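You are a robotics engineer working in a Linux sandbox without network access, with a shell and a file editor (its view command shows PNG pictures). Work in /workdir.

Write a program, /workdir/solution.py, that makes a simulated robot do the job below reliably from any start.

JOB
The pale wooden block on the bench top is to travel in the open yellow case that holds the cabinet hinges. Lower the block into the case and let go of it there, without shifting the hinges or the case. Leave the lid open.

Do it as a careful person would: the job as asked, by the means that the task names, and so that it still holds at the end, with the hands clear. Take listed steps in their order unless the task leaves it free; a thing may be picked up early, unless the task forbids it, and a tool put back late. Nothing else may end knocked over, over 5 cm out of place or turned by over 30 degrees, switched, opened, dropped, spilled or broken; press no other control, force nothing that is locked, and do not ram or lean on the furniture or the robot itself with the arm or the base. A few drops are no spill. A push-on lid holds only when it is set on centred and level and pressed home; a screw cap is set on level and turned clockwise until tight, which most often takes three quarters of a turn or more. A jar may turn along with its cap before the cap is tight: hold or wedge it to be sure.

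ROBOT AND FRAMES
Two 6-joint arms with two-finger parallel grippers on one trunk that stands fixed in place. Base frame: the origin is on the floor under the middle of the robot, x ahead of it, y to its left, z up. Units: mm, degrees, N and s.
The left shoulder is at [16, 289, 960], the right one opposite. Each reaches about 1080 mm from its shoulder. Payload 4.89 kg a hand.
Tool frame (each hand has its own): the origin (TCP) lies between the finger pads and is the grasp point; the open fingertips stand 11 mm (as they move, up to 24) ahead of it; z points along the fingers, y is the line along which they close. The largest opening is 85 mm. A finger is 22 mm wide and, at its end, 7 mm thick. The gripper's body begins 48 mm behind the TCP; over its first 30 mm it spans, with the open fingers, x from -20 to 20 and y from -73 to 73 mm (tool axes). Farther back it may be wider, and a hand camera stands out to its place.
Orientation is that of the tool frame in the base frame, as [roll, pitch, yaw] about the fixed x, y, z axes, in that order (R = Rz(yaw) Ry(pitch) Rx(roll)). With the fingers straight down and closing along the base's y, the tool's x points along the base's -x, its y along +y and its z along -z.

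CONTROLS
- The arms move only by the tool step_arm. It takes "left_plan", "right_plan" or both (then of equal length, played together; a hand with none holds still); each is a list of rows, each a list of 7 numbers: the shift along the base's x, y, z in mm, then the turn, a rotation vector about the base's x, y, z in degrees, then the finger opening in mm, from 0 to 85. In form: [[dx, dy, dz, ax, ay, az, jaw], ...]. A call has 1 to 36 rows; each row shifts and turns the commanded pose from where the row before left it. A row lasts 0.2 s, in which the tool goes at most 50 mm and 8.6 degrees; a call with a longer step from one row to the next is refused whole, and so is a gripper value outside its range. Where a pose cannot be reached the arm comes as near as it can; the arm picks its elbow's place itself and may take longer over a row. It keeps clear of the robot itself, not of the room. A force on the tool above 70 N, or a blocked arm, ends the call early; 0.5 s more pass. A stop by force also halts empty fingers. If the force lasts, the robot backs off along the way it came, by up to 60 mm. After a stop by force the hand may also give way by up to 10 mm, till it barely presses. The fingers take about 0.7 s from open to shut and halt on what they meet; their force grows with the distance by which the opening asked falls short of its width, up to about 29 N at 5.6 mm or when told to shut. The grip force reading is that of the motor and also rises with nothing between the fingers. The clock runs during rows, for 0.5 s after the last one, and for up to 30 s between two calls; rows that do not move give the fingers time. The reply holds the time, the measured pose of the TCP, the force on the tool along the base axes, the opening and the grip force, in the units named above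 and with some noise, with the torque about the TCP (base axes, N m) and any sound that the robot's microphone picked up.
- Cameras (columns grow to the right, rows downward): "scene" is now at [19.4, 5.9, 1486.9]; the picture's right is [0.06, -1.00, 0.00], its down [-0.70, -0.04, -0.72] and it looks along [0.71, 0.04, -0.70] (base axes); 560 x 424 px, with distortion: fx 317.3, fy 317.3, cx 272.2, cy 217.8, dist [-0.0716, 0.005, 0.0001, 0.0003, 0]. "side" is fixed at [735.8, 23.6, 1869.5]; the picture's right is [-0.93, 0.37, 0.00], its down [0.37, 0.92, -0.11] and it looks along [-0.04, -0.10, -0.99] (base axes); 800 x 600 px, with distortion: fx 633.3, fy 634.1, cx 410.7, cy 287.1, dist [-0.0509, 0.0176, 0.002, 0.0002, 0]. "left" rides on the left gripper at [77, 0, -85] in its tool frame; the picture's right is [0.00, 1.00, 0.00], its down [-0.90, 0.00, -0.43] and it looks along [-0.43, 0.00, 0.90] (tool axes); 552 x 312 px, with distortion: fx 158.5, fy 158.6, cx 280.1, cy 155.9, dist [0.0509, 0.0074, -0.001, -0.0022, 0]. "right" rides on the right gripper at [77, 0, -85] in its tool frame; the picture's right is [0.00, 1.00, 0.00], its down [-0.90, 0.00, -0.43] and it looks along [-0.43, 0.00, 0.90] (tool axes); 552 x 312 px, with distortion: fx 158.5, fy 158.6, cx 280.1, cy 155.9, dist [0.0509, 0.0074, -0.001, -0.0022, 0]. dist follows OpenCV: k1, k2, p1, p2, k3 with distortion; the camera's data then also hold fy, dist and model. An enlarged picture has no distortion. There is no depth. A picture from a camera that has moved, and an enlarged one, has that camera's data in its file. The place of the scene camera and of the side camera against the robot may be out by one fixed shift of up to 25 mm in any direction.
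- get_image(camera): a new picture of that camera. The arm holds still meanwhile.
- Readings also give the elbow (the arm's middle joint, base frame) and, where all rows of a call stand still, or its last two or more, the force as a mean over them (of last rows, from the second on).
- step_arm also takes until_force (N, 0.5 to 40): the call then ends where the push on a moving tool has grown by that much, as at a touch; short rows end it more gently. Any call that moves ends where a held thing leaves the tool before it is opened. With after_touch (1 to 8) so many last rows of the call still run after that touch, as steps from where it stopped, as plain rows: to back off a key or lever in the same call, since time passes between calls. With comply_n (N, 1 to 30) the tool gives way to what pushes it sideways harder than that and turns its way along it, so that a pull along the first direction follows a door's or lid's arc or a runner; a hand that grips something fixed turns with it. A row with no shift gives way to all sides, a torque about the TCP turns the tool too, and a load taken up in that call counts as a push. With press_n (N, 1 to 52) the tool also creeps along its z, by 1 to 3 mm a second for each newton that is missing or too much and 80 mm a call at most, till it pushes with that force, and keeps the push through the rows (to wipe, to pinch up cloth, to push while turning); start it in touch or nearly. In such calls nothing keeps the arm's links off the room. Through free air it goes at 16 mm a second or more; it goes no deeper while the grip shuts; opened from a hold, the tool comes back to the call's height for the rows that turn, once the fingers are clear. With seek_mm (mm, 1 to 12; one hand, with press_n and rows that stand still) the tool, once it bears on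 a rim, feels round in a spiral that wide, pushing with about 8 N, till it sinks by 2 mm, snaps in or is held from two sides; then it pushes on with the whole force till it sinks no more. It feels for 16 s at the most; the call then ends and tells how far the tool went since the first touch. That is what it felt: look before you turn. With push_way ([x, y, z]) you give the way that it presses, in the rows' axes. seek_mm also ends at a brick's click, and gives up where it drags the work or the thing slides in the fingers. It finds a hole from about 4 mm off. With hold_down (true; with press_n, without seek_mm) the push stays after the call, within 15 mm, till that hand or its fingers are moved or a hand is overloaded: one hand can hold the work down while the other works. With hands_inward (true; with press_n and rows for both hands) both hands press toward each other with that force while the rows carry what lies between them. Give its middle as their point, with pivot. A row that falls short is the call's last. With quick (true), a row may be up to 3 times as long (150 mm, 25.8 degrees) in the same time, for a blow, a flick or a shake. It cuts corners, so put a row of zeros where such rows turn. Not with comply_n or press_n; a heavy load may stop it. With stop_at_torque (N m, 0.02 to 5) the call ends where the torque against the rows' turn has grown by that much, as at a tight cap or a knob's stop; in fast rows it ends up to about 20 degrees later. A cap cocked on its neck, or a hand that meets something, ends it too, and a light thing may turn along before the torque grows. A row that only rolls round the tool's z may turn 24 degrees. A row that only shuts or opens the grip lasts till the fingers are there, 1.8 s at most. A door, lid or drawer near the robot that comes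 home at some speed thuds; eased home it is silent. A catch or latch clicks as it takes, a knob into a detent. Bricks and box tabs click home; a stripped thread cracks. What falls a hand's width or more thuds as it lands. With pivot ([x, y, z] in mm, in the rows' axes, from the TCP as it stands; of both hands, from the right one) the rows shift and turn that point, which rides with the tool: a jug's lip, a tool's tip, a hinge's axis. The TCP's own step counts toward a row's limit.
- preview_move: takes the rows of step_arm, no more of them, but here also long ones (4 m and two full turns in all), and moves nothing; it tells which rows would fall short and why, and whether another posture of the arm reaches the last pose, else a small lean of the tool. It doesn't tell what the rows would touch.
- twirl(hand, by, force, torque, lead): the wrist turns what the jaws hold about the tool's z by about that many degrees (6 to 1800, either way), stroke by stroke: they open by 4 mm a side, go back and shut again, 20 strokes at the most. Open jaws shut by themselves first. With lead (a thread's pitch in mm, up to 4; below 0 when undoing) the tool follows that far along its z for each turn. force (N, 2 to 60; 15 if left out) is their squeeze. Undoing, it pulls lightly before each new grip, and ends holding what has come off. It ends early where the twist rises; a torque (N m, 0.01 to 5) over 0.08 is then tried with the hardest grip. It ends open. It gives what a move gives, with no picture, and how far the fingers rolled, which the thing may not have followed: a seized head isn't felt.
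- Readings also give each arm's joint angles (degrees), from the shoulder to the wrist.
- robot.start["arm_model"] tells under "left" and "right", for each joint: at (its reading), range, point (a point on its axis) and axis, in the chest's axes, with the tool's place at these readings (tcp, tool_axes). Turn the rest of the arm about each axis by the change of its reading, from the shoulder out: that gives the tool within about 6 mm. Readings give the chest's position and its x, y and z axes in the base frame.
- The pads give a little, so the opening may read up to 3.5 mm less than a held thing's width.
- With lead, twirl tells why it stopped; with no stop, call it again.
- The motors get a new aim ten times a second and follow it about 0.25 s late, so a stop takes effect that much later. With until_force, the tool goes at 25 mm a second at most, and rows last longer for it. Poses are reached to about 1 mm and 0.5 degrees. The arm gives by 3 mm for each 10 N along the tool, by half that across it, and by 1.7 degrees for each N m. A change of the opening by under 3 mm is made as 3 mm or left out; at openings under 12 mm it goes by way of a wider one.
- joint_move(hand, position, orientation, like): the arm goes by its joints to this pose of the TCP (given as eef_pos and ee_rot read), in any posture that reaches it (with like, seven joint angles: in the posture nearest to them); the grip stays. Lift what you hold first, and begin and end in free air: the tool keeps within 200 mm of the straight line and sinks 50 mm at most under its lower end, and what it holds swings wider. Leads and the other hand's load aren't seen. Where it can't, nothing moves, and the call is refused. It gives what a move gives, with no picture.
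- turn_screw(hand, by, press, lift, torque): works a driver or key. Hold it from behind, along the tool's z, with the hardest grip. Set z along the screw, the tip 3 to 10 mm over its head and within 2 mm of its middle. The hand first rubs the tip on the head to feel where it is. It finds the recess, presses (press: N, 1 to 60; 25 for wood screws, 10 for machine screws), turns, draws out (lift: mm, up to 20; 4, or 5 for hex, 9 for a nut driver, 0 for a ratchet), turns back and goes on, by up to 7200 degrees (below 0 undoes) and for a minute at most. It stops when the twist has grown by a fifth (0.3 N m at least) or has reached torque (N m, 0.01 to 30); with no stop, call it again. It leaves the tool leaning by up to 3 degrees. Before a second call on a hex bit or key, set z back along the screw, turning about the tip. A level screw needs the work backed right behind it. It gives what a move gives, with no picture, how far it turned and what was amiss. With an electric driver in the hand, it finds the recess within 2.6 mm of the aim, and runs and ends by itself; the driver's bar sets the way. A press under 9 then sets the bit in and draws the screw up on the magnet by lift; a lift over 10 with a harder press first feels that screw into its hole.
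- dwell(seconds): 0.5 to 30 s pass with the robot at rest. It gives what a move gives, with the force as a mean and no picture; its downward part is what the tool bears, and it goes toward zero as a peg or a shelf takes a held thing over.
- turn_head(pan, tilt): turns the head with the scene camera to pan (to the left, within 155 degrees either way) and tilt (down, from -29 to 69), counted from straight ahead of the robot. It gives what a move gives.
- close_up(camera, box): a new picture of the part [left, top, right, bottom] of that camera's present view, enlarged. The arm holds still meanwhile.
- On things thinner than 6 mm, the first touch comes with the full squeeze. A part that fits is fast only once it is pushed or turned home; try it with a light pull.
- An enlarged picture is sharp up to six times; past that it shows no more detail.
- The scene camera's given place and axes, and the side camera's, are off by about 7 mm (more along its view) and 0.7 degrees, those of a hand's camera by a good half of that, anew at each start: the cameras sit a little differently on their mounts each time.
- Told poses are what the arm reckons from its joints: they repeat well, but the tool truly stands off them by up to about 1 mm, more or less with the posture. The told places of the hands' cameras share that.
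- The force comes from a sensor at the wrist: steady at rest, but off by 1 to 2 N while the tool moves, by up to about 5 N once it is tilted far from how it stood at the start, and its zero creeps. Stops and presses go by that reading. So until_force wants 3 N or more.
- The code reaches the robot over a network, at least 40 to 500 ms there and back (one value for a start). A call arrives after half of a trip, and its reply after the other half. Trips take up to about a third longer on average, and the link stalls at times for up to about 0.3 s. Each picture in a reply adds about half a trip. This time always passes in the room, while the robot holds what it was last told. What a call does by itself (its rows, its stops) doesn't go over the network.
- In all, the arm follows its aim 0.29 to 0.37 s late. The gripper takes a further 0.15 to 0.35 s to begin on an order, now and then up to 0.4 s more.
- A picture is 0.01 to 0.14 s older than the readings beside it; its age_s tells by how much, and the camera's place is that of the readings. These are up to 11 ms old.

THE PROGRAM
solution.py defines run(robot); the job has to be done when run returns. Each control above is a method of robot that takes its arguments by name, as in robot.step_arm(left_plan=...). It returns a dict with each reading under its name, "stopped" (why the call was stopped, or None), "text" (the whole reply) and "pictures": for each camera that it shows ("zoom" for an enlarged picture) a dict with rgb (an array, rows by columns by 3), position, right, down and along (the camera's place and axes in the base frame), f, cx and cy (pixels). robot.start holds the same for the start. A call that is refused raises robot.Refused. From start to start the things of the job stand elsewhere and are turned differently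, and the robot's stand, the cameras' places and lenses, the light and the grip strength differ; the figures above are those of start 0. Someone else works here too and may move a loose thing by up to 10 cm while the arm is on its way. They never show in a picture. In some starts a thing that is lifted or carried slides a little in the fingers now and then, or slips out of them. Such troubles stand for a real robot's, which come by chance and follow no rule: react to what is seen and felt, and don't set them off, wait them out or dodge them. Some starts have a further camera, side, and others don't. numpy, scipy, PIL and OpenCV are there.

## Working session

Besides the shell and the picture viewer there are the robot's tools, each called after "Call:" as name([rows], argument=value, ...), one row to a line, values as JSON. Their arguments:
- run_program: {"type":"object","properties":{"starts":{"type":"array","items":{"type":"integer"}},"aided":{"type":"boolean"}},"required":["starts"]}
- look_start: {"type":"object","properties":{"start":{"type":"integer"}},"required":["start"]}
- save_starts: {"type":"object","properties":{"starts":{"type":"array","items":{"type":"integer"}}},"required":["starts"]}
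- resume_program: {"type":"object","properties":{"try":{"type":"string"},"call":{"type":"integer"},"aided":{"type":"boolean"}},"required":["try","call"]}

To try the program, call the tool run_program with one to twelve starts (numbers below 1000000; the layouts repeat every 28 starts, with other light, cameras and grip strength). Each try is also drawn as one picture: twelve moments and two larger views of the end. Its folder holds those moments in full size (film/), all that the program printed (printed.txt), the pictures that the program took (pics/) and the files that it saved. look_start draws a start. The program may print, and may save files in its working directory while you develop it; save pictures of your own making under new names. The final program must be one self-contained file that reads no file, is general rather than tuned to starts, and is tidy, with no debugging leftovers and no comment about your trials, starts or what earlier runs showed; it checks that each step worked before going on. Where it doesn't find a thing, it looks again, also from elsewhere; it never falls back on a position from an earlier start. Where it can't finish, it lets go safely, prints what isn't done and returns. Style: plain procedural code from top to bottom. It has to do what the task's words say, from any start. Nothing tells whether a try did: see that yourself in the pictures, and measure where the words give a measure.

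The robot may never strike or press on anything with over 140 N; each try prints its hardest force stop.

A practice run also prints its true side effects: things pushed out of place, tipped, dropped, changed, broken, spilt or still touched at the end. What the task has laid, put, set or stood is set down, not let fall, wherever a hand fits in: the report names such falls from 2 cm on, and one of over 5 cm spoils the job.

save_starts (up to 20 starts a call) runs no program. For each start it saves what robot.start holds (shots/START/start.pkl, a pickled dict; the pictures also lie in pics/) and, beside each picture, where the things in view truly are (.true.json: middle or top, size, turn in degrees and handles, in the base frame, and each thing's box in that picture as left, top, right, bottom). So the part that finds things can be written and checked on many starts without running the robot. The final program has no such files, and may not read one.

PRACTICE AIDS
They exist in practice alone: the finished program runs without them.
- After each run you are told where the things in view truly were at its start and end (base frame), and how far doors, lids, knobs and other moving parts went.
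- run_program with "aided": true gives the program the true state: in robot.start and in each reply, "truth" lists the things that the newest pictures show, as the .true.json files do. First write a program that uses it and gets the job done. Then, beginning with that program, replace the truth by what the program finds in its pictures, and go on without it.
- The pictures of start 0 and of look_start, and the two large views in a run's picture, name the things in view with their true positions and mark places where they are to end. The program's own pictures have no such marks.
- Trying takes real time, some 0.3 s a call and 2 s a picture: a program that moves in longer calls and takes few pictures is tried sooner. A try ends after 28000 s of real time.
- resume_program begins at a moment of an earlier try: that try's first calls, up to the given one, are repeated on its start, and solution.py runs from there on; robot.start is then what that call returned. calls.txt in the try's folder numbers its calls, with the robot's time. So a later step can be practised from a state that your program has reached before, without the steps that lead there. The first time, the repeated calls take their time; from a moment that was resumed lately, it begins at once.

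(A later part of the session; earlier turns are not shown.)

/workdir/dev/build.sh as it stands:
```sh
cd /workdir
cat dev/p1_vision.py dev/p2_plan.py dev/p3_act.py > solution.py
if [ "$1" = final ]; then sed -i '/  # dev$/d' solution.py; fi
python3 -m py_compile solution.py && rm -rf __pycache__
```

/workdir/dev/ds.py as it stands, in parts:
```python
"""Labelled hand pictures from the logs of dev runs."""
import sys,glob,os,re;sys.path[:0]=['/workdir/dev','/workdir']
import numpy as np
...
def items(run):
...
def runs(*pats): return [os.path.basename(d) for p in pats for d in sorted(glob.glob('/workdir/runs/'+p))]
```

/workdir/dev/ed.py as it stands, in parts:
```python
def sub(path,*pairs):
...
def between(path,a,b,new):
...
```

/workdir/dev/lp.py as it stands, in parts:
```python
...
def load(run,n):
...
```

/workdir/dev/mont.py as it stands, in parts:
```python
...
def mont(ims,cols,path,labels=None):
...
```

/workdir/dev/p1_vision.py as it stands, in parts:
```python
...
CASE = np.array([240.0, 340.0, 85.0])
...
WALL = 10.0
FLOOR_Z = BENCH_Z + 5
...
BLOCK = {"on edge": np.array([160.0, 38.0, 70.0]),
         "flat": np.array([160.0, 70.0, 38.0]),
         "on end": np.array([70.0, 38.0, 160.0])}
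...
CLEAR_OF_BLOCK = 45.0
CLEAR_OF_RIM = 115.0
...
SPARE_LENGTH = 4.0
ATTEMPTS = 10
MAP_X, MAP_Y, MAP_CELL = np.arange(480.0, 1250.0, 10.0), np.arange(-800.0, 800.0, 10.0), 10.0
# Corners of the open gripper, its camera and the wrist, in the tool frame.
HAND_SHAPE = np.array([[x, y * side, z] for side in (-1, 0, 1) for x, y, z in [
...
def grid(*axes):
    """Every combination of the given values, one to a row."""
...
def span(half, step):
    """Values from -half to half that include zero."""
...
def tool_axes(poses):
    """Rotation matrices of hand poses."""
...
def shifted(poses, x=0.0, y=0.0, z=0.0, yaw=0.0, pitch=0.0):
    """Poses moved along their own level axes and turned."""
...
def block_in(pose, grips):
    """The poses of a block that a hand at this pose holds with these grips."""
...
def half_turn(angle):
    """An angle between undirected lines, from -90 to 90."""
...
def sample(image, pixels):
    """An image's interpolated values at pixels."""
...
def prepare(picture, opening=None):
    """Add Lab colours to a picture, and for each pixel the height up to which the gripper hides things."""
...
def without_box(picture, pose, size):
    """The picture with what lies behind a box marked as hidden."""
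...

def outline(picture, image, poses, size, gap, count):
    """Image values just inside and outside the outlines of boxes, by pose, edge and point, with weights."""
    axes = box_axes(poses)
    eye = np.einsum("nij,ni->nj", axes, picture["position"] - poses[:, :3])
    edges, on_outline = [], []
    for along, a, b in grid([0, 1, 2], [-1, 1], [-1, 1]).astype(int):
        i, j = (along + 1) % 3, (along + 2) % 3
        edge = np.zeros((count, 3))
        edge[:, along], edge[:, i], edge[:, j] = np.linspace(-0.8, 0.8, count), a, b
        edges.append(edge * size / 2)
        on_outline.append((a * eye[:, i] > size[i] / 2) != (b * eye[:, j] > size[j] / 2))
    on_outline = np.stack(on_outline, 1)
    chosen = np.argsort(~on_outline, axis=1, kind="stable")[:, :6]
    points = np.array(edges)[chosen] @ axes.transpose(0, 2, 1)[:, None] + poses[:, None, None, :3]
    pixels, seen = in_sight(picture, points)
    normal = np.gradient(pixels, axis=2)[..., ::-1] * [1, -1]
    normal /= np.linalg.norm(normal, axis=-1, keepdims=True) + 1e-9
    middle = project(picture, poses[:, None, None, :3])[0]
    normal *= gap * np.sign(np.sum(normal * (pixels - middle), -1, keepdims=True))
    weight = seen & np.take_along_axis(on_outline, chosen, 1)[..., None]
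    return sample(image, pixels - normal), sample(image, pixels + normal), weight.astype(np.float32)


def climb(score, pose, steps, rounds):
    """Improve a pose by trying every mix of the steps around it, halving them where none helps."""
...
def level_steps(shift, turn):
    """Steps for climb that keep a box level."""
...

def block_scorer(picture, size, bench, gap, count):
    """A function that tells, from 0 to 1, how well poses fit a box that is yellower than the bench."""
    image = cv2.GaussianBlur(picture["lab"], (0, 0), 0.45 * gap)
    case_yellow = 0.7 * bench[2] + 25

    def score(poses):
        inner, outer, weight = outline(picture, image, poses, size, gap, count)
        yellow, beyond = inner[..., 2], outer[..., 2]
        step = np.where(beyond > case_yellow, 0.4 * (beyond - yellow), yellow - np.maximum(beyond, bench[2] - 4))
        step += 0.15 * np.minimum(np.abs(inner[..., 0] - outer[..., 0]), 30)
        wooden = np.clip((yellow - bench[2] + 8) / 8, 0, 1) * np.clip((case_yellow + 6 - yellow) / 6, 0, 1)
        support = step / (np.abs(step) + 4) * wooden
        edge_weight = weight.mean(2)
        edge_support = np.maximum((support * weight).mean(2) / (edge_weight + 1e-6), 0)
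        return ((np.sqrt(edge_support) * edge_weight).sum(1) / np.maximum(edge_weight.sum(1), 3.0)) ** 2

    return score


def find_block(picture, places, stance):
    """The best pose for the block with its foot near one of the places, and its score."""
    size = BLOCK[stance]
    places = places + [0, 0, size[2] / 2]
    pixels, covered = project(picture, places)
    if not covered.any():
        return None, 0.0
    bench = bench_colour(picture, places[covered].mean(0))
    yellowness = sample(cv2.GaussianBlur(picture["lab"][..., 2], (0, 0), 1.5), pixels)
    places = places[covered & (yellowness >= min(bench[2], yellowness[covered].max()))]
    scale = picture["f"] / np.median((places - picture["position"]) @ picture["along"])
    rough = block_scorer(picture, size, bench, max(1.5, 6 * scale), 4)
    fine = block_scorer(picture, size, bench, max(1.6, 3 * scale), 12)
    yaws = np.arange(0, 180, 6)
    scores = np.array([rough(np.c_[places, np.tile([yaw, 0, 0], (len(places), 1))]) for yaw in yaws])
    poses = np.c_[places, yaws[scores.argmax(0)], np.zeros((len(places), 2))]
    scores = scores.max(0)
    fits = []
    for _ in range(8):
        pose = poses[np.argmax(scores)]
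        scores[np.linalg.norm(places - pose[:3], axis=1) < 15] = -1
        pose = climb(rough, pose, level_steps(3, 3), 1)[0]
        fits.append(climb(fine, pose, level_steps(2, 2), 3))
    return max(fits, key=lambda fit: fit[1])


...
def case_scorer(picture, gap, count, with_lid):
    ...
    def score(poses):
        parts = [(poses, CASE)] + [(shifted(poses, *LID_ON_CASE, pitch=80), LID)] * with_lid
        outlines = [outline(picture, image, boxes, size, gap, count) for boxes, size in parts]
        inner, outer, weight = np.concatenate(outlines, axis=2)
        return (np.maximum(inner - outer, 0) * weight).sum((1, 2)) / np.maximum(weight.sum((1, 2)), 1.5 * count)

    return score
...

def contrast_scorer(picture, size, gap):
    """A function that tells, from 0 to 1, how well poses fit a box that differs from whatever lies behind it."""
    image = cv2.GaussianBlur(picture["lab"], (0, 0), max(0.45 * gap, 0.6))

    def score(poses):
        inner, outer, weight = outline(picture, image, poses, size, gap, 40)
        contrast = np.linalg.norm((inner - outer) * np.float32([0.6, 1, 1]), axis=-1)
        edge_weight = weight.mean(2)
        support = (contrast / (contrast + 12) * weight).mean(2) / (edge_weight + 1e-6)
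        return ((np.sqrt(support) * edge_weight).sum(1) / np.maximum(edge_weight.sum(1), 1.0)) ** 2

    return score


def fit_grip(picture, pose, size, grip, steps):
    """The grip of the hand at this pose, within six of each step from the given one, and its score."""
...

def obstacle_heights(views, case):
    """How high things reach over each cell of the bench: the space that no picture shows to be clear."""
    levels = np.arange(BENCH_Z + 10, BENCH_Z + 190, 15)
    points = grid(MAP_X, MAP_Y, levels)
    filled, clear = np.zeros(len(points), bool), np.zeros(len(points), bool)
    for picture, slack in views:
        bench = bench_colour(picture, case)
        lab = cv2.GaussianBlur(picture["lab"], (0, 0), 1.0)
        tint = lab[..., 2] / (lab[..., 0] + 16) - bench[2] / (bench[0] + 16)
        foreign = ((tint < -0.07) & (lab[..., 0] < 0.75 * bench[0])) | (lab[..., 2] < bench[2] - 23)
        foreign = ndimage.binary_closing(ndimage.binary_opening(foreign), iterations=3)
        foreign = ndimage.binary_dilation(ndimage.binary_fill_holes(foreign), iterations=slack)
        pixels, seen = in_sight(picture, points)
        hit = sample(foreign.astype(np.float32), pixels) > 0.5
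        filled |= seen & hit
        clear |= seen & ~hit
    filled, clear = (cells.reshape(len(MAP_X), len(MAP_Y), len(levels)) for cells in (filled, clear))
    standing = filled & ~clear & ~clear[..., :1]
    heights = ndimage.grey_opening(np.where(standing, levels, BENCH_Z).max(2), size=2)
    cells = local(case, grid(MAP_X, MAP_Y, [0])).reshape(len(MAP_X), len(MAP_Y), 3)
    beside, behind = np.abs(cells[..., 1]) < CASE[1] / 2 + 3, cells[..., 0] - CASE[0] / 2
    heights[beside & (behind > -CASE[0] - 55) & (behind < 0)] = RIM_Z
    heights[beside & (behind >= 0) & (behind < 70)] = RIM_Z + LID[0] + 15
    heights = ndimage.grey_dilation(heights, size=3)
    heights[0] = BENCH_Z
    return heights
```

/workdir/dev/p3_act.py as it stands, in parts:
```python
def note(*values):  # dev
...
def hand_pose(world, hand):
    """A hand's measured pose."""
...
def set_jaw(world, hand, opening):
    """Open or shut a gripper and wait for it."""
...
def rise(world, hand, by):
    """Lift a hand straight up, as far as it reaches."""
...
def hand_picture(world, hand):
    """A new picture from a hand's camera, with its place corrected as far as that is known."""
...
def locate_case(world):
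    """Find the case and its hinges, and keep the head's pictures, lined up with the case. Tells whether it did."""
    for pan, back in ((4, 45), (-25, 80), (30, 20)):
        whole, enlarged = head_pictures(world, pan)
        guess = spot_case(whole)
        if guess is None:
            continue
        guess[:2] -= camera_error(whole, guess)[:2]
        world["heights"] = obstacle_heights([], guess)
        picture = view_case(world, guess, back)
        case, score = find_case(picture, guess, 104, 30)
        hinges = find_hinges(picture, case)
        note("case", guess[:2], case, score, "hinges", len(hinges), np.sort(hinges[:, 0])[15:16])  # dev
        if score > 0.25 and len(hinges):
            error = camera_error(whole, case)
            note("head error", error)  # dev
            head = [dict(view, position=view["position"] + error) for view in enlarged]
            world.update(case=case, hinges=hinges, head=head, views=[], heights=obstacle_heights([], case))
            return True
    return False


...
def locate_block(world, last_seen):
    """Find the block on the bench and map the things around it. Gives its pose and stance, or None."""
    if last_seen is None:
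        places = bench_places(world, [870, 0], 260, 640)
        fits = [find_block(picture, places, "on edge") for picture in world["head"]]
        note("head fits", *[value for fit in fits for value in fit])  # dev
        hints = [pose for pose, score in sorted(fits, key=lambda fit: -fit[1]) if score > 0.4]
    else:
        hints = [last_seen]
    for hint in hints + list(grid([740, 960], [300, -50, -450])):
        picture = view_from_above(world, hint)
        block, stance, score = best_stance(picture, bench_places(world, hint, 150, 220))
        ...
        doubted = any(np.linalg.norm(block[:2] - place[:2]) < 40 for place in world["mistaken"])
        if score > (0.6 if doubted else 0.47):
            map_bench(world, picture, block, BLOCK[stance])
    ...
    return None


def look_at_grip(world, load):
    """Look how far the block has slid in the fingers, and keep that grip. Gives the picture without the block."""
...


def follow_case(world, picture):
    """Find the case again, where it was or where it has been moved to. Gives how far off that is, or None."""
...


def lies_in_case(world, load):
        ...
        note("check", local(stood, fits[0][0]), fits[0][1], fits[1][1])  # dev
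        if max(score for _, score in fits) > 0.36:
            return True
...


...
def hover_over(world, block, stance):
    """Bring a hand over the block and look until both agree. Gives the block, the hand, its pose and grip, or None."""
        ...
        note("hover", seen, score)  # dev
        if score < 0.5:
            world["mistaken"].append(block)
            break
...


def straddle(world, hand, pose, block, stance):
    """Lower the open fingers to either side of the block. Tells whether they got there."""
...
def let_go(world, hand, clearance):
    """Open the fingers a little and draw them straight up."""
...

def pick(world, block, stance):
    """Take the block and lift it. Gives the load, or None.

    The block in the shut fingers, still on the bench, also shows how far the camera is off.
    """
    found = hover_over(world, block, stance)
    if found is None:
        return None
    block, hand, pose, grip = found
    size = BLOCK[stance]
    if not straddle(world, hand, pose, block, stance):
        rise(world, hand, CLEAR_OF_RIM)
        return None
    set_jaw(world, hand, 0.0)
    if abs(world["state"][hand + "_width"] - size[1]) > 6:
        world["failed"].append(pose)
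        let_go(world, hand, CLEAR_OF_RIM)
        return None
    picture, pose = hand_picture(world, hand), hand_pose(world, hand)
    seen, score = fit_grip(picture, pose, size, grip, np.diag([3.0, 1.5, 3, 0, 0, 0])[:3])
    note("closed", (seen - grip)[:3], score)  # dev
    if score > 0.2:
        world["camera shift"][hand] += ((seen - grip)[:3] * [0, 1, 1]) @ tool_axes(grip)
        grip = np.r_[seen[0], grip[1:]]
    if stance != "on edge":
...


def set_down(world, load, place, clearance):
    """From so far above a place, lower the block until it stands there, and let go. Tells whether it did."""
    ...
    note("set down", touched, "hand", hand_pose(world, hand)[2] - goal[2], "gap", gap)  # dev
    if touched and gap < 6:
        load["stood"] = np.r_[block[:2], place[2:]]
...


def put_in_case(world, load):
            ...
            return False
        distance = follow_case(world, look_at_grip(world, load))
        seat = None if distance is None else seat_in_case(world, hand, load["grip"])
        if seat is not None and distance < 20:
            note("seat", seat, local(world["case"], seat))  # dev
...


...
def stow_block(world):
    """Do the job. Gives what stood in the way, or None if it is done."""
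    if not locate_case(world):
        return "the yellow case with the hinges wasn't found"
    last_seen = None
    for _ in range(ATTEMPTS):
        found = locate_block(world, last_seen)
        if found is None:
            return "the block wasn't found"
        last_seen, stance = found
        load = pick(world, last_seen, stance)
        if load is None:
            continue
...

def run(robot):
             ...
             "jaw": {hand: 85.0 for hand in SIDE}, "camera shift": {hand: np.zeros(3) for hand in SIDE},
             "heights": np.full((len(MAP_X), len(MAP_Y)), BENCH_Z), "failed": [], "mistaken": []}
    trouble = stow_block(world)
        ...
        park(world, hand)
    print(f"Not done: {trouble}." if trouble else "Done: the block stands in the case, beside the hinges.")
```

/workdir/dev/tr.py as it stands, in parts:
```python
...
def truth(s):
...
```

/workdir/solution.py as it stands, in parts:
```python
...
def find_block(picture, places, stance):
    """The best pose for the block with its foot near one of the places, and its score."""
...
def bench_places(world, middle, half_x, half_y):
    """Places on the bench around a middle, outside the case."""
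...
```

View /tmp/a.png

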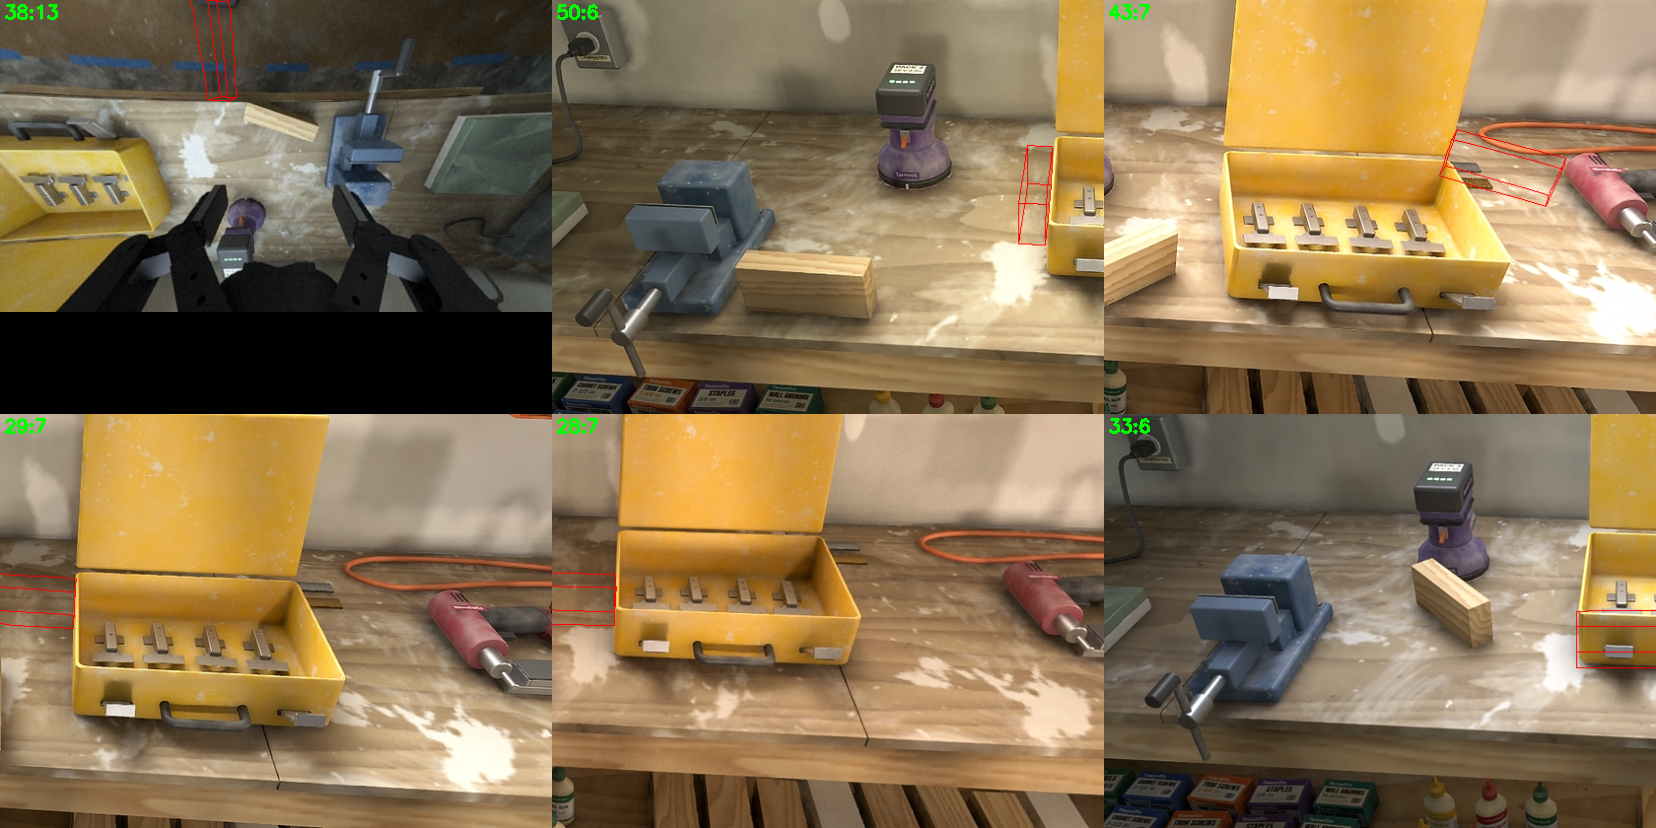

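```bash
cd /workdir && cat dev/ed.py && cp -r dev /tmp/dev_010 && cat > /tmp/e.py <<'E'
import sys;sys.path[:0]=['/workdir/dev']
from ed import *
P1='/workdir/dev/p1_vision.py';P3='/workdir/dev/p3_act.py'
sub(P1,'''def outline(picture, image, poses, size, gap, count):
    """Image values just inside and outside the outlines of boxes, by pose, edge and point, with weights."""''',
'''def outline(picture, poses, size, count):
    """The outlines of boxes, by pose, edge and point: pixels, outward normals, and whether they show."""''',
'''    normal *= gap * np.sign(np.sum(normal * (pixels - middle), -1, keepdims=True))
    weight = seen & np.take_along_axis(on_outline, chosen, 1)[..., None]
    return sample(image, pixels - normal), sample(image, pixels + normal), weight.astype(np.float32)
''','''    normal *= np.sign(np.sum(normal * (pixels - middle), -1, keepdims=True))
    return pixels, normal, seen & np.take_along_axis(on_outline, chosen, 1)[..., None]
''')
between(P1,'def block_scorer','def find_block','''def wood_step(inner, outer, bench):
    """From -1 to 1, how much the colours at an edge look like the block: yellower than the bench, or glaring."""
    yellow, beyond, lighter = inner[..., 2], outer[..., 2], inner[..., 0] - outer[..., 0]
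    case_yellow = 0.7 * bench[2] + 25
    glare = np.clip((inner[..., 0] - 88) / 5, 0, 1)
    step = np.where(beyond > case_yellow, 0.4 * (beyond - yellow), yellow - np.maximum(beyond, bench[2] - 4))
    step = np.where(glare > 0, np.maximum(step, 0.3 * glare * lighter), step)
    step += 0.15 * np.minimum(np.abs(lighter), 30)
    wooden = np.maximum(np.clip((yellow - bench[2] + 8) / 8, 0, 1), glare * np.clip(yellow / 8, 0, 1))
    return step / (np.abs(step) + 2) * wooden * np.clip((case_yellow + 6 - yellow) / 6, 0, 1)


def any_step(inner, outer):
    """From 0 to 1, how much the colours at an edge differ."""
    step = np.linalg.norm((inner - outer) * np.float32([0.6, 1, 1]), axis=-1)
    return step / (step + 12)


def box_scorer(picture, size, gap, count, bench=None):
    """A function that tells, from 0 to 1, how well poses of a box fit the edges in a picture.

    Given the bench's colour, it asks for the block's wood. Otherwise any change of colour will do.
    """
    image = cv2.GaussianBlur(picture["lab"], (0, 0), max(0.45 * gap, 0.6))
    dv, du = np.gradient(image * np.float32([0.5, 1, 1]), axis=(0, 1))
    direction = np.dstack([(du * du).sum(2), (2 * du * dv).sum(2), (dv * dv).sum(2)])
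    direction /= direction[..., :1] + direction[..., 2:] + 0.05

    def score(poses):
        pixels, normal, seen = outline(picture, poses, size, count)
        inner, outer = sample(image, pixels - gap * normal), sample(image, pixels + gap * normal)
        step = any_step(inner, outer) if bench is None else wood_step(inner, outer, bench)
        aligned = np.sum(sample(direction, pixels) * normal[..., [0, 0, 1]] * normal[..., [0, 1, 1]], -1)
        support = np.where(step > 0, step * aligned ** 2, step)
        share = seen.mean(2)
        edges = np.maximum((support * seen).mean(2) / (share + 1e-6), 0)
        return ((np.sqrt(edges) * share).sum(1) / np.maximum(share.sum(1), 1.0 if bench is None else 3.0)) ** 2

    return score


''')
sub(P1,'''    rough = block_scorer(picture, size, bench, max(1.5, 6 * scale), 4)
    fine = block_scorer(picture, size, bench, max(1.6, 3 * scale), 12)''','''    rough = box_scorer(picture, size, max(1.5, 6 * scale), 4, bench)
    fine = box_scorer(picture, size, max(1.6, 3 * scale), 12, bench)''',
'''        outlines = [outline(picture, image, boxes, size, gap, count) for boxes, size in parts]
        inner, outer, weight = np.concatenate(outlines, axis=2)
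        return (np.maximum(inner - outer, 0) * weight).sum((1, 2)) / np.maximum(weight.sum((1, 2)), 1.5 * count)
''','''        outlines = [outline(picture, boxes, size, count) for boxes, size in parts]
        pixels, normal, seen = (np.concatenate(values, 1) for values in zip(*outlines))
        step = sample(image, pixels - gap * normal) - sample(image, pixels + gap * normal)
        return (np.maximum(step, 0) * seen).sum((1, 2)) / np.maximum(seen.sum((1, 2)), 1.5 * count)
''')
between(P1,'def contrast_scorer','def obstacle_heights','''def fit_grip(picture, pose, size, grip):
    """The grip near the given one with which the hand at this pose is seen to hold the block, and its score."""
    picture = dict(picture, hidden=picture["hidden_by_palm"])
    rough, fine = box_scorer(picture, size, 2.0, 40), box_scorer(picture, size, 1.0, 40)
    grips = grip + grid(span(12, 3), span(6, 1.5), 6 + span(21, 3), [0], [0], [0])
    best = grips[np.argmax(rough(block_in(pose, grips)))]
    return climb(lambda trials: fine(block_in(pose, trials)), best, np.diag([1.5, 0.6, 2, 0, 0, 0])[:3], 3)


def fit_nearby(picture, guess, size, reach):
    """The best level pose of a box within reach of a guess, and its score."""
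    x, y, yaw = grid(span(reach, 2), span(reach, 2), span(4, 2)).T
    poses = shifted(guess, x, y, yaw=yaw)
    best = poses[np.argmax(box_scorer(picture, size, 1.8, 40)(poses))]
    return climb(box_scorer(picture, size, 1.0, 40), best, level_steps(1, 1), 2)


''')
E
python3 /tmp/e.py && sh dev/build.sh && cat > dev/t8.py <<'E'
from ds import *
from solution import *
np.set_printoptions(suppress=True,precision=1,linewidth=200)
errs=[];scores=[];pos=[];flat=[];neg=[];air=[]
for r in runs('009*','01*'):
    its=items(r)
    for k,it in enumerate(its):
        pose=it['pose']
        if it['kind'] in('closed','grip'):
            p=prepare(load(r,it['n']),it['width'])
            if it['kind']=='closed':
                g0=np.array([0,0,pose[2]-915,0,pose[4],0]);g,sc=fit_grip(p,pose,BLOCK['on edge'],g0);ref=g-g0
            else:
                g0=np.array([0,0,26,0,pose[4],0]);g,sc=fit_grip(p,pose,BLOCK['on edge'],g0+ref)
                t=truth(it['s']%28)['case']['top'];inside=abs(pose[1]-t[1])<150
                if 'down' in it:
                    true=pose[2]-(920 if inside else 915);errs.append((true-26,g[2]-ref[2]-true));last=(pose,g,ref.copy());air.append(round(prev-(g[2]-ref[2]),1))
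                prev=g[2]-ref[2]
            scores.append(round(sc,2))
        if it['kind']=='check':
            q,g,ref=last;shift=(np.r_[0,g[1],ref[2]])@tool_axes(g0);p=load(r,it['n']);p=prepare(dict(p,position=p['position']+tool_axes(pose)@shift),it['width'])
            stood=block_in(q,np.r_[g[0],0,g[2]-ref[2],g[3:]]);stood[2]=920;stood[4:]=0
            pos.append((round(fit_nearby(p,stood,BLOCK['on edge'],6)[1],2),r[9:]))
            flat.append(round(fit_nearby(p,stood+[-20,0,-16,0,0,0],BLOCK['flat'],10)[1],2))
            c=its[0];e=prepare(load(r,c['n']),85)
            neg.append(round(max(fit_nearby(e,stood,BLOCK['on edge'],6)[1],fit_nearby(e,stood+[-20,0,-16,0,0,0],BLOCK['flat'],10)[1]),2))
errs=np.array(errs);print('slide fit',np.polyfit(*errs.T,1).round(2).tolist(),'mean',errs[:,1].mean().round(2),'sd',errs[:,1].std().round(2),np.sort(errs[:,1])[[0,1,2,-3,-2,-1]],'scores',sorted(scores)[:5])
print('air-down',np.sort(air));print('check',sorted(pos)[:6],'flat',sorted(flat)[-4:],'empty',sorted(neg)[-4:])
E
cd dev; export OMP_NUM_THREADS=1 OPENBLAS_NUM_THREADS=1; python3 t9.py; python3 t8.py
```

```text
def sub(path,*pairs):
    s=open(path).read()
    for a,b in zip(pairs[::2],pairs[1::2]):
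        assert s.count(a)==1,(s.count(a),a)
        s=s.replace(a,b)
    open(path,'w').write(s)
def between(path,a,b,new):
    s=open(path).read();i=s.index(a);j=s.index(b,i) if b else len(s)
    open(path,'w').write(s[:i]+new+s[j:])
head 21 miss 2 pos 0.33(50:6!) 0.4(43:7!) 0.5(34:6) 0.51(43:6) 0.52(40:6) med 0.68 | neg 0.51(28:7) 0.47(33:6) 0.43(40:7) 0.4(29:7) 0.39(38:6) med 0.27 | rms [7.22 7.43 1.02]
above 21 miss 0 pos 0.49(38:13) 0.57(43:18) 0.61(35:13) 0.61(44:13) 0.63(46:13) med 0.68 | neg 0.36(28:13) 0.33(32:18) 0.32(50:13) 0.32(40:13) 0.31(43:18) med 0.28 | rms [3.36 3.35 0.7 ]
hover 19 miss 0 pos 0.64(31:16) 0.67(49:15) 0.69(50:18) 0.72(34:16) 0.73(41:16) med 0.79 | neg 0.33(42:14) 0.31(29:15) 0.29(46:16) 0.28(43:20) 0.27(44:16) med 0.23 | rms [2.8  2.47 0.43]
low 19 miss 0 pos 0.55(34:20) 0.56(41:20) 0.56(44:20) 0.57(31:20) 0.59(38:20) med 0.64 | neg  med  | rms [2.69 2.49 0.4 ]
stance margin [0.11, 0.27, 0.29, 0.31, 0.33, 0.33]
37 s
slide fit [0.13, 0.57] mean 1.35 sd 1.33 [-1.2 -0.5 -0.5  3.8  4.1  4.3] scores [0.33, 0.34, 0.34, 0.36, 0.38]
air-down [-6.5 -5.  -4.5 -3.  -3.  -3.  -3.  -2.5 -2.5 -2.  -2.  -1.5 -1.  -1.  -1.  -0.5 -0.5 -0.5 -0.5 -0.5 -0.5 -0.5 -0.5  0.   0.   0.   0.5  0.5  1.   1.   1.5  1.5  1.5]
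check [(0.36, '42'), (0.37, '35'), (0.37, '38'), (0.38, '48'), (0.4, '41'), (0.42, '31')] flat [0.26, 0.3, 0.33, 0.37] empty [0.21, 0.22, 0.22, 0.23]
```

```bash
cd /workdir/dev && cat > /tmp/v3.py <<'E'
import sys;sys.path[:0]=['/workdir/dev','/workdir']
from ds import *
from solution import *
from lp import mont
np.set_printoptions(suppress=True,precision=1,linewidth=200)
its=items('009_start33');ims=[]
for it in its:
    if it['kind']=='hover':
        p=prepare(load(it['run'],it['n']),it['width']);t=truth(5);w={'case':np.r_[t['case']['top'][:2],922.5,0,0,0]}
        b=[885,183] if it['hand']=='r' else [935,255]
        print(it['n'],it['pose'],it['line'],find_block(p,bench_places(w,b,112,112),'on edge'));ims.append(p['rgb'])
mont(ims,3,'/tmp/a.png')
E
python3 /tmp/v3.py
```

```text
16 [ 911.1  255.5 1051.3   43.3    5.     0. ] hover [935. 256. 915. 44. 0. 0.] 0.71 (array([934.5, 256. , 915. ,  44. ,   0. ,   0. ]), 0.7859283998263272)
43 [ 876.   175.  1051.2   44.2   35.    -0.2] hover [813.2 194. 915. 122. 0. 0. ] 0.49 (array([888. , 185.5, 915. ,  44. ,   0. ,   0. ]), 0.7986973201789243)
52 [ 875.   175.4 1051.3   44.2   35.     0.2] hover [887.7 186. 915. 44.5 0. 0. ] 0.75 (array([887.5, 186.5, 915. ,  44. ,   0. ,   0. ]), 0.8432666411074673)
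```

View /tmp/a.png

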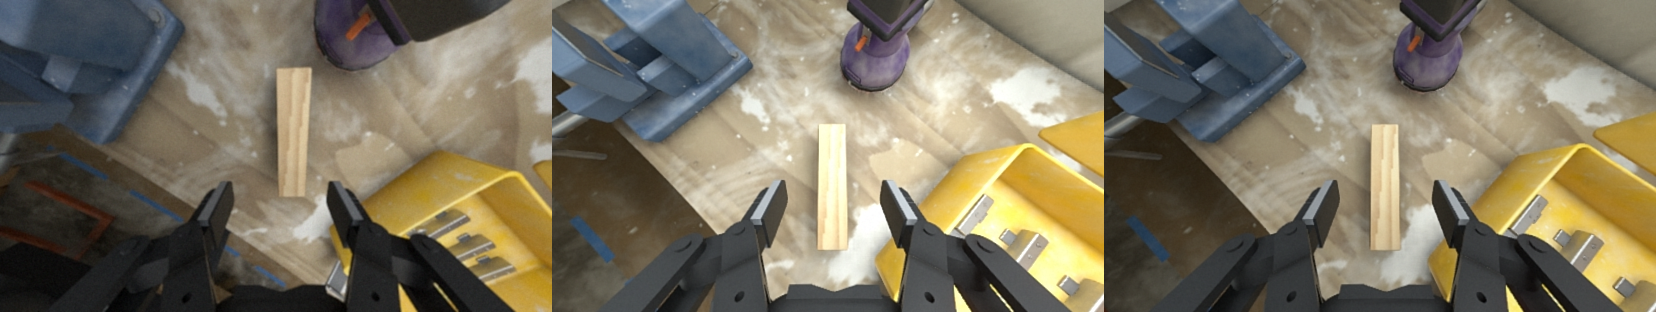

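```bash
cd /workdir && ls runs/010_start44/film && cat > dev/t12.py <<'E'
import sys,glob,cv2,numpy as np;sys.path[:0]=['/workdir/dev']
from mont import mont
ims=[];L=[]
for pat in sys.argv[1:]:
  for d in sorted(glob.glob('/workdir/runs/'+pat)):
    f=sorted(glob.glob(d+'/film/*'));f=[x for x in f if x.endswith(('png','jpg'))]
    a=cv2.imread(f[0]);b=[cv2.imread(x) for x in f[:12]][-1]
    im=np.dstack([cv2.cvtColor(a,cv2.COLOR_BGR2GRAY),cv2.cvtColor(b,cv2.COLOR_BGR2GRAY),cv2.cvtColor(b,cv2.COLOR_BGR2GRAY)])
    ims.append(cv2.resize(im,(400,int(400*im.shape[0]/im.shape[1])),interpolation=cv2.INTER_AREA));L.append(d.split('start')[1])
mont(ims,5,'/tmp/a.png',L)
E
python3 dev/t12.py '009*' '010*'
```

```text
00_0s.png
01_6s.png
02_18s.png
03_30s.png
04_46s.png
05_59s.png
06_80s.png
07_94s.png
08_110s.png
09_132s.png
10_154s.png
11_166s.png
```

View /tmp/a.png

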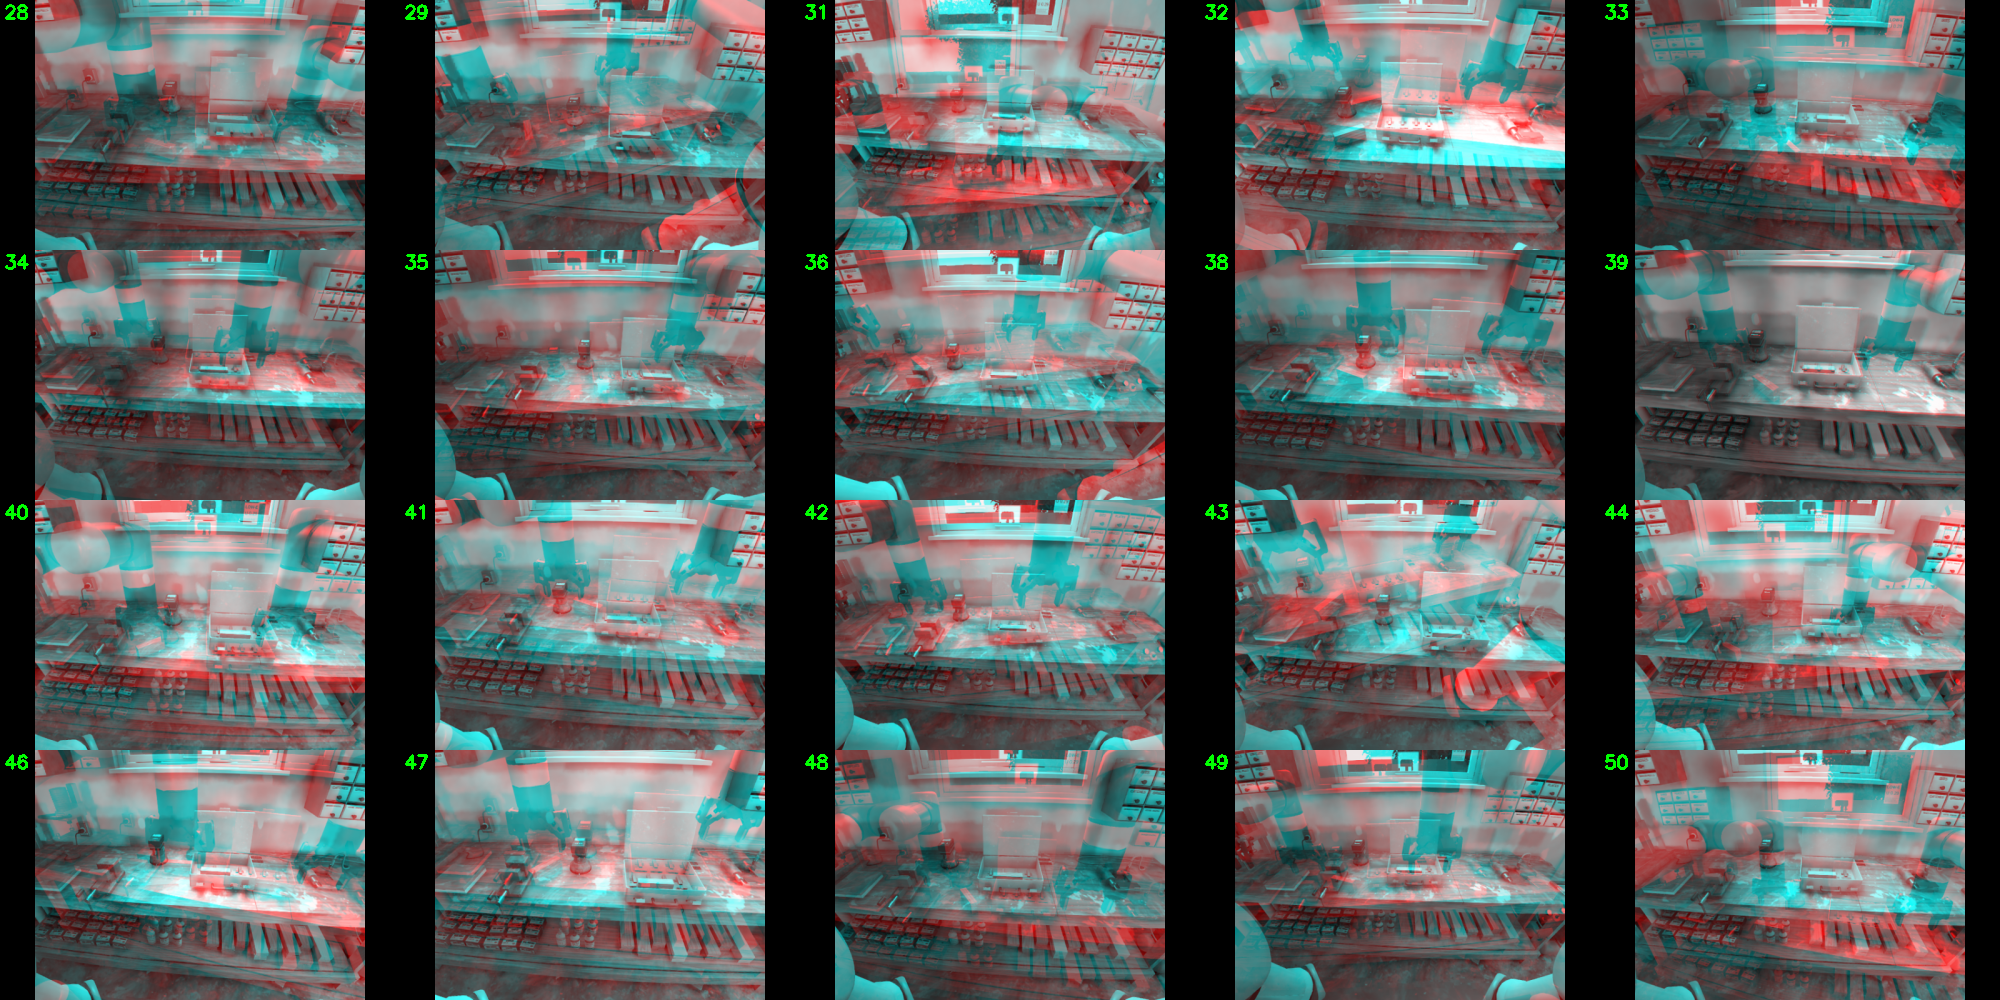

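```bash
cd /workdir && sed -i "s/a=cv2.imread(f\[0\]);/a=cv2.imread(next(x for x in f if int(x.split('_')[-1][:-5])>=7));/; s/im=np.dstack(\(.*\))$/im=np.dstack(\1)[a.shape[0]\/\/4:a.shape[0]*2\/\/3]/; s/mont(ims,5/mont(ims,4/" dev/t12.py && python3 dev/t12.py '009*' '010*'
```

```text
(no output)
```

View /tmp/a.png

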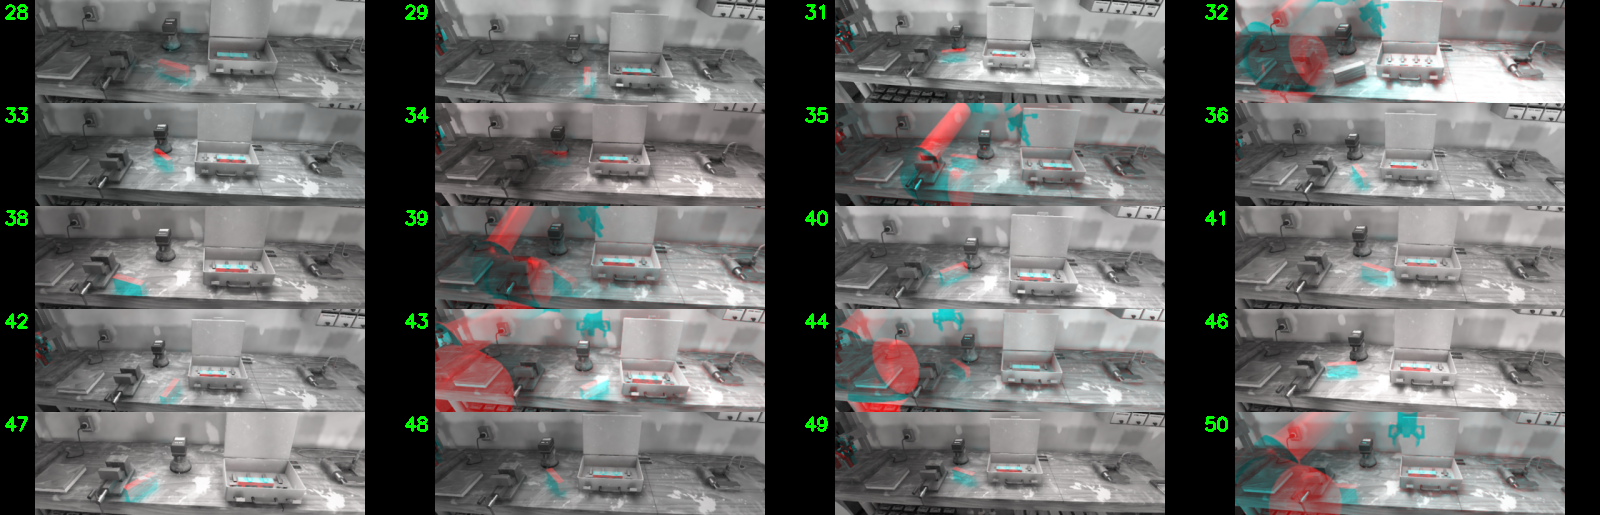

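```bash
cd /workdir/dev && cat > /tmp/e.py <<'E'
import sys;sys.path[:0]=['/workdir/dev']
from ed import *
P1='/workdir/dev/p1_vision.py';P3='/workdir/dev/p3_act.py'
sub(P1,'''    yellowness = sample(cv2.GaussianBlur(picture["lab"][..., 2], (0, 0), 1.5), pixels)
    places = places[covered & (yellowness >= min(bench[2], yellowness[covered].max()))]
''','''    light, _, yellow = sample(cv2.GaussianBlur(picture["lab"], (0, 0), 1.5), pixels).T
    places = places[covered & ((yellow >= min(bench[2], yellow[covered].max())) | (light > GLARE))]
''','(inner[..., 0] - 88) / 5','(inner[..., 0] - GLARE) / 5','ATTEMPTS = 10\n','ATTEMPTS = 10\nGLARE = 88.0\n')
E
python3 /tmp/e.py; cd ..; sh dev/build.sh; cat > dev/t13.py <<'E'
from ds import *
import solution as S
from solution import *
np.set_printoptions(suppress=True,precision=1,linewidth=200)
import time
mode=sys.argv[1]
if mode=='any':
    bs=S.box_scorer;S.box_scorer=lambda p,s,g,c,b=None:bs(p,s,g,c)
pos=[];neg=[];t0=time.time()
for r in runs('009*','01*'):
    for it in items(r):
        if it['kind'] in('case','check'):
            t=truth(it['s']%28)['case']['top'];p=prepare(load(r,it['n']),it['width'])
            places=grid(t[0]+span(91,7),t[1]+span(140,7),[FLOOR_Z])
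            fits=[(find_block(p,places,st),st) for st in ('on edge','flat')]
            (pose,sc),st=max(fits,key=lambda f:f[0][1])
            if it['kind']=='case': neg.append((round(sc,2),r[9:]))
            else: pos.append((round(sc,2),r[9:],st,round(pose[0]-t[0]),round(half_turn(pose[3]-90))))
print(mode,sorted(pos),'\n',sorted(neg)[::-1][:6],time.time()-t0)
E
cd dev; export OMP_NUM_THREADS=1 OPENBLAS_NUM_THREADS=1; python3 t13.py wood & python3 t13.py any; wait
```

```text
wood [(0.35, '42', 'on edge', 42, -27), (0.39, '35', 'flat', -70, 6), (0.4, '34', 'on edge', -87, 2), (0.42, '39', 'flat', 9, 26), (0.42, '48', 'flat', 42, 0), (0.44, '38', 'on edge', 49, -82), (0.44, '49', 'on edge', 64, -48), (0.45, '44', 'on edge', -95, 0), (0.46, '29', 'flat', 3, -90), (0.47, '47', 'on edge', -6, 0), (0.49, '28', 'on edge', 4, 4), (0.49, '41', 'flat', 90, 89), (0.51, '36', 'on edge', -48, 0), (0.56, '46', 'on edge', -51, 0), (0.6, '31', 'flat', 18, 89), (0.6, '33', 'on edge', -44, 0), (0.65, '50', 'on edge', -54, 0), (0.7, '40', 'on edge', -46, 0), (0.7, '43', 'on edge', -48, 0)] 
 [(0.47, '48'), (0.47, '38'), (0.46, '33'), (0.45, '36'), (0.44, '47'), (0.44, '40')] 22.495603561401367
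any [(0.4, '48', 'on edge', 54, -63), (0.48, '49', 'on edge', 92, -48), (0.5, '39', 'flat', 16, 6), (0.51, '46', 'on edge', 92, -56), (0.53, '28', 'flat', 62, -90), (0.53, '31', 'on edge', -63, -12), (0.54, '42', 'flat', 64, -64), (0.55, '41', 'flat', 15, 7), (0.57, '33', 'on edge', -44, -1), (0.58, '47', 'on edge', 4, 4), (0.59, '29', 'on edge', -58, 0), (0.59, '43', 'on edge', -48, 0), (0.6, '35', 'flat', 76, 61), (0.6, '50', 'on edge', -54, 1), (0.61, '34', 'flat', 22, 5), (0.61, '40', 'flat', 22, 2), (0.63, '36', 'on edge', 6, 3), (0.67, '38', 'on edge', 62, -88), (0.68, '44', 'on edge', 54, -90)] 
 [(0.51, '48'), (0.51, '32'), (0.5, '33'), (0.48, '44'), (0.46, '29'), (0.45, '50')] 22.861809492111206
```

```bash
cd /workdir && cat > /tmp/e.py <<'E'
import sys;sys.path[:0]=['/workdir/dev']
from ed import *
P1='/workdir/dev/p1_vision.py';P3='/workdir/dev/p3_act.py'
between(P3,'def look_at_grip','def follow_case','''def look_at_grip(world, load, just_gripped=False):
    """Look how the block sits in the fingers, and keep that grip. Gives the picture without the block.

    The fingers centre the block, so an offset to the side is the camera's own error. So is one in
    height, as long as the block still stands where it was gripped.
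    """
    hand = load["hand"]
    picture, pose = hand_picture(world, hand), hand_pose(world, hand)
    seen, score = fit_grip(picture, pose, load["size"], load["grip"])
    note("closed" if just_gripped else "grip", (seen - load["grip"])[:3], seen[[0, 2, 4]], score)  # dev
    if score > 0.2:
        error = (seen - load["grip"]) * [0, 1, just_gripped, 0, 0, 0]
        shift = error[:3] @ tool_axes(seen)
        load["grip"] = seen - error
        world["camera shift"][hand] += shift
        picture["position"] += tool_axes(pose) @ shift
    return without_box(picture, block_in(pose, load["grip"]), load["size"])


''')
between(P3,'def pick(','def set_down','''def pick(world, block, stance):
    """Take the block and lift it. Gives the load, or None."""
    found = hover_over(world, block, stance)
    if found is None:
        return None
    block, hand, pose, grip = found
    if not straddle(world, hand, pose, block, stance):
        rise(world, hand, CLEAR_OF_RIM)
        return None
    set_jaw(world, hand, 0.0)
    if abs(world["state"][hand + "_width"] - BLOCK[stance][1]) > 6:
        world["failed"].append(pose)
        let_go(world, hand, CLEAR_OF_RIM)
        return None
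    load = {"hand": hand, "size": BLOCK[stance], "grip": grip, "from": hand_pose(world, hand)}
    look_at_grip(world, load, just_gripped=True)
    if stance != "on edge":
        x, _, z, _, tilt, _ = load["grip"]
        load.update(size=BLOCK[stance][::-1], grip=np.array([z, 0, -x, 0, tilt - 90, 0]))
    rise(world, hand, CLEAR_OF_BLOCK)
    return load


''')
sub(P3,'if touched and gap < 6:','if touched and gap < 4.5:',
'(0.6 if doubted else 0.47)','(0.6 if doubted else 0.42)','        if score < 0.5:\n            world["mistaken"]','        if score < 0.45:\n            world["mistaken"]',
'in fits) > 0.36:','in fits) > 0.3:',
'''        if score > 0.25 and len(hinges):''','''        if score > 0.25 and len(hinges) > 15 and np.sort(hinges[:, 0])[15] > -CASE[0] / 2 + WALL + 60:''',
'''            world.update(case=case, hinges=hinges, head=head, views=[], heights=obstacle_heights([], case))
''','''            world.update(case=case, hinges=hinges, head=head, views=[], heights=obstacle_heights([], case))
            world["case in doubt"] = False
''',
'''        distance = follow_case(world, look_at_grip(world, load))
''','''        distance = follow_case(world, look_at_grip(world, load))
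        world["case in doubt"] = True
''',
'''    if not locate_case(world):
        return "the yellow case with the hinges wasn't found"
    last_seen = None
    for _ in range(ATTEMPTS):
        found = locate_block(world, last_seen)
        if found is None:
            return "the block wasn't found"
''','''    last_seen = None
    for _ in range(ATTEMPTS):
        if world["case in doubt"] and not locate_case(world):
            return "no yellow case was found that has room beside its hinges"
        found = locate_block(world, last_seen)
        if found is None:
            return "the block wasn't found on the bench, nor seen to stand in the case"
''',
'''"failed": [], "mistaken": []}''','''"failed": [], "mistaken": [],
             "case in doubt": True}''',
'Done: the block stands in the case, beside the hinges.','Done: the block is in the case, beside the hinges.')
E
python3 /tmp/e.py && sh dev/build.sh && python3 -c "import solution" && sed -n '/^def put_in_case/,$p' dev/p3_act.py
```

```text
def put_in_case(world, load):
    """Carry the block over the case, line it up there and stand it on the floor. Tells whether it did."""
    hand = load["hand"]
    seat = seat_in_case(world, hand, load["grip"])
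    for _ in range(3):
        if seat is None or not holds(world, hand):
            return False
        if not travel(world, hand, raised(world["arms"][hand], hand_for(seat, load["grip"]), CLEAR_OF_RIM), load):
            return False
        distance = follow_case(world, look_at_grip(world, load))
        world["case in doubt"] = True
        seat = None if distance is None else seat_in_case(world, hand, load["grip"])
        if seat is not None and distance < 20:
            note("seat", seat, local(world["case"], seat))  # dev
            nearer_wall = shifted(seat, y=-6 * SIDE[hand])
            return set_down(world, load, seat, CLEAR_OF_RIM) or set_down(world, load, nearer_wall, CLEAR_OF_RIM)
    return False


def put_on_bench(world, load):
    """Stand the block on the bench for a new grip; failing that, put it back where it was taken."""
    hand, shunned = load["hand"], []
    while holds(world, hand) and len(shunned) < 3:
        rest = choose_rest(world, load, shunned)
        note("rest", rest)  # dev
        if rest is None:
            break
        if travel(world, hand, hand_for(shifted(rest, z=CLEAR_OF_BLOCK), load["grip"]), load):
            look_at_grip(world, load)
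            set_down(world, load, rest, CLEAR_OF_BLOCK)
        shunned.append(rest)
    if holds(world, hand):
        travel(world, hand, shifted(load["from"], z=CLEAR_OF_BLOCK), load)
        pose = hand_pose(world, hand)
        feel_down(world, hand, shifted(pose, z=load["from"][2] - pose[2]), 20.0)
        let_go(world, hand, CLEAR_OF_RIM)


def stow_block(world):
    """Do the job. Gives what stood in the way, or None if it is done."""
    last_seen = None
    for _ in range(ATTEMPTS):
        if world["case in doubt"] and not locate_case(world):
            return "no yellow case was found that has room beside its hinges"
        found = locate_block(world, last_seen)
        if found is None:
            return "the block wasn't found on the bench, nor seen to stand in the case"
        last_seen, stance = found
        load = pick(world, last_seen, stance)
        if load is None:
            continue
        if load["size"][2] == BLOCK["on edge"][2] and put_in_case(world, load) and lies_in_case(world, load):
            return None
        put_on_bench(world, load)
        last_seen = hand_pose(world, load["hand"])
    return f"the block isn't in the case after {ATTEMPTS} attempts"


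def run(robot):
    world = {"robot": robot, "state": robot.start, "arms": {hand: arm_geometry(robot.start, hand) for hand in SIDE},
             "jaw": {hand: 85.0 for hand in SIDE}, "camera shift": {hand: np.zeros(3) for hand in SIDE},
             "heights": np.full((len(MAP_X), len(MAP_Y)), BENCH_Z), "failed": [], "mistaken": [],
             "case in doubt": True}
    trouble = stow_block(world)
    for hand in SIDE:
        park(world, hand)
    print(f"Not done: {trouble}." if trouble else "Done: the block is in the case, beside the hinges.")
```

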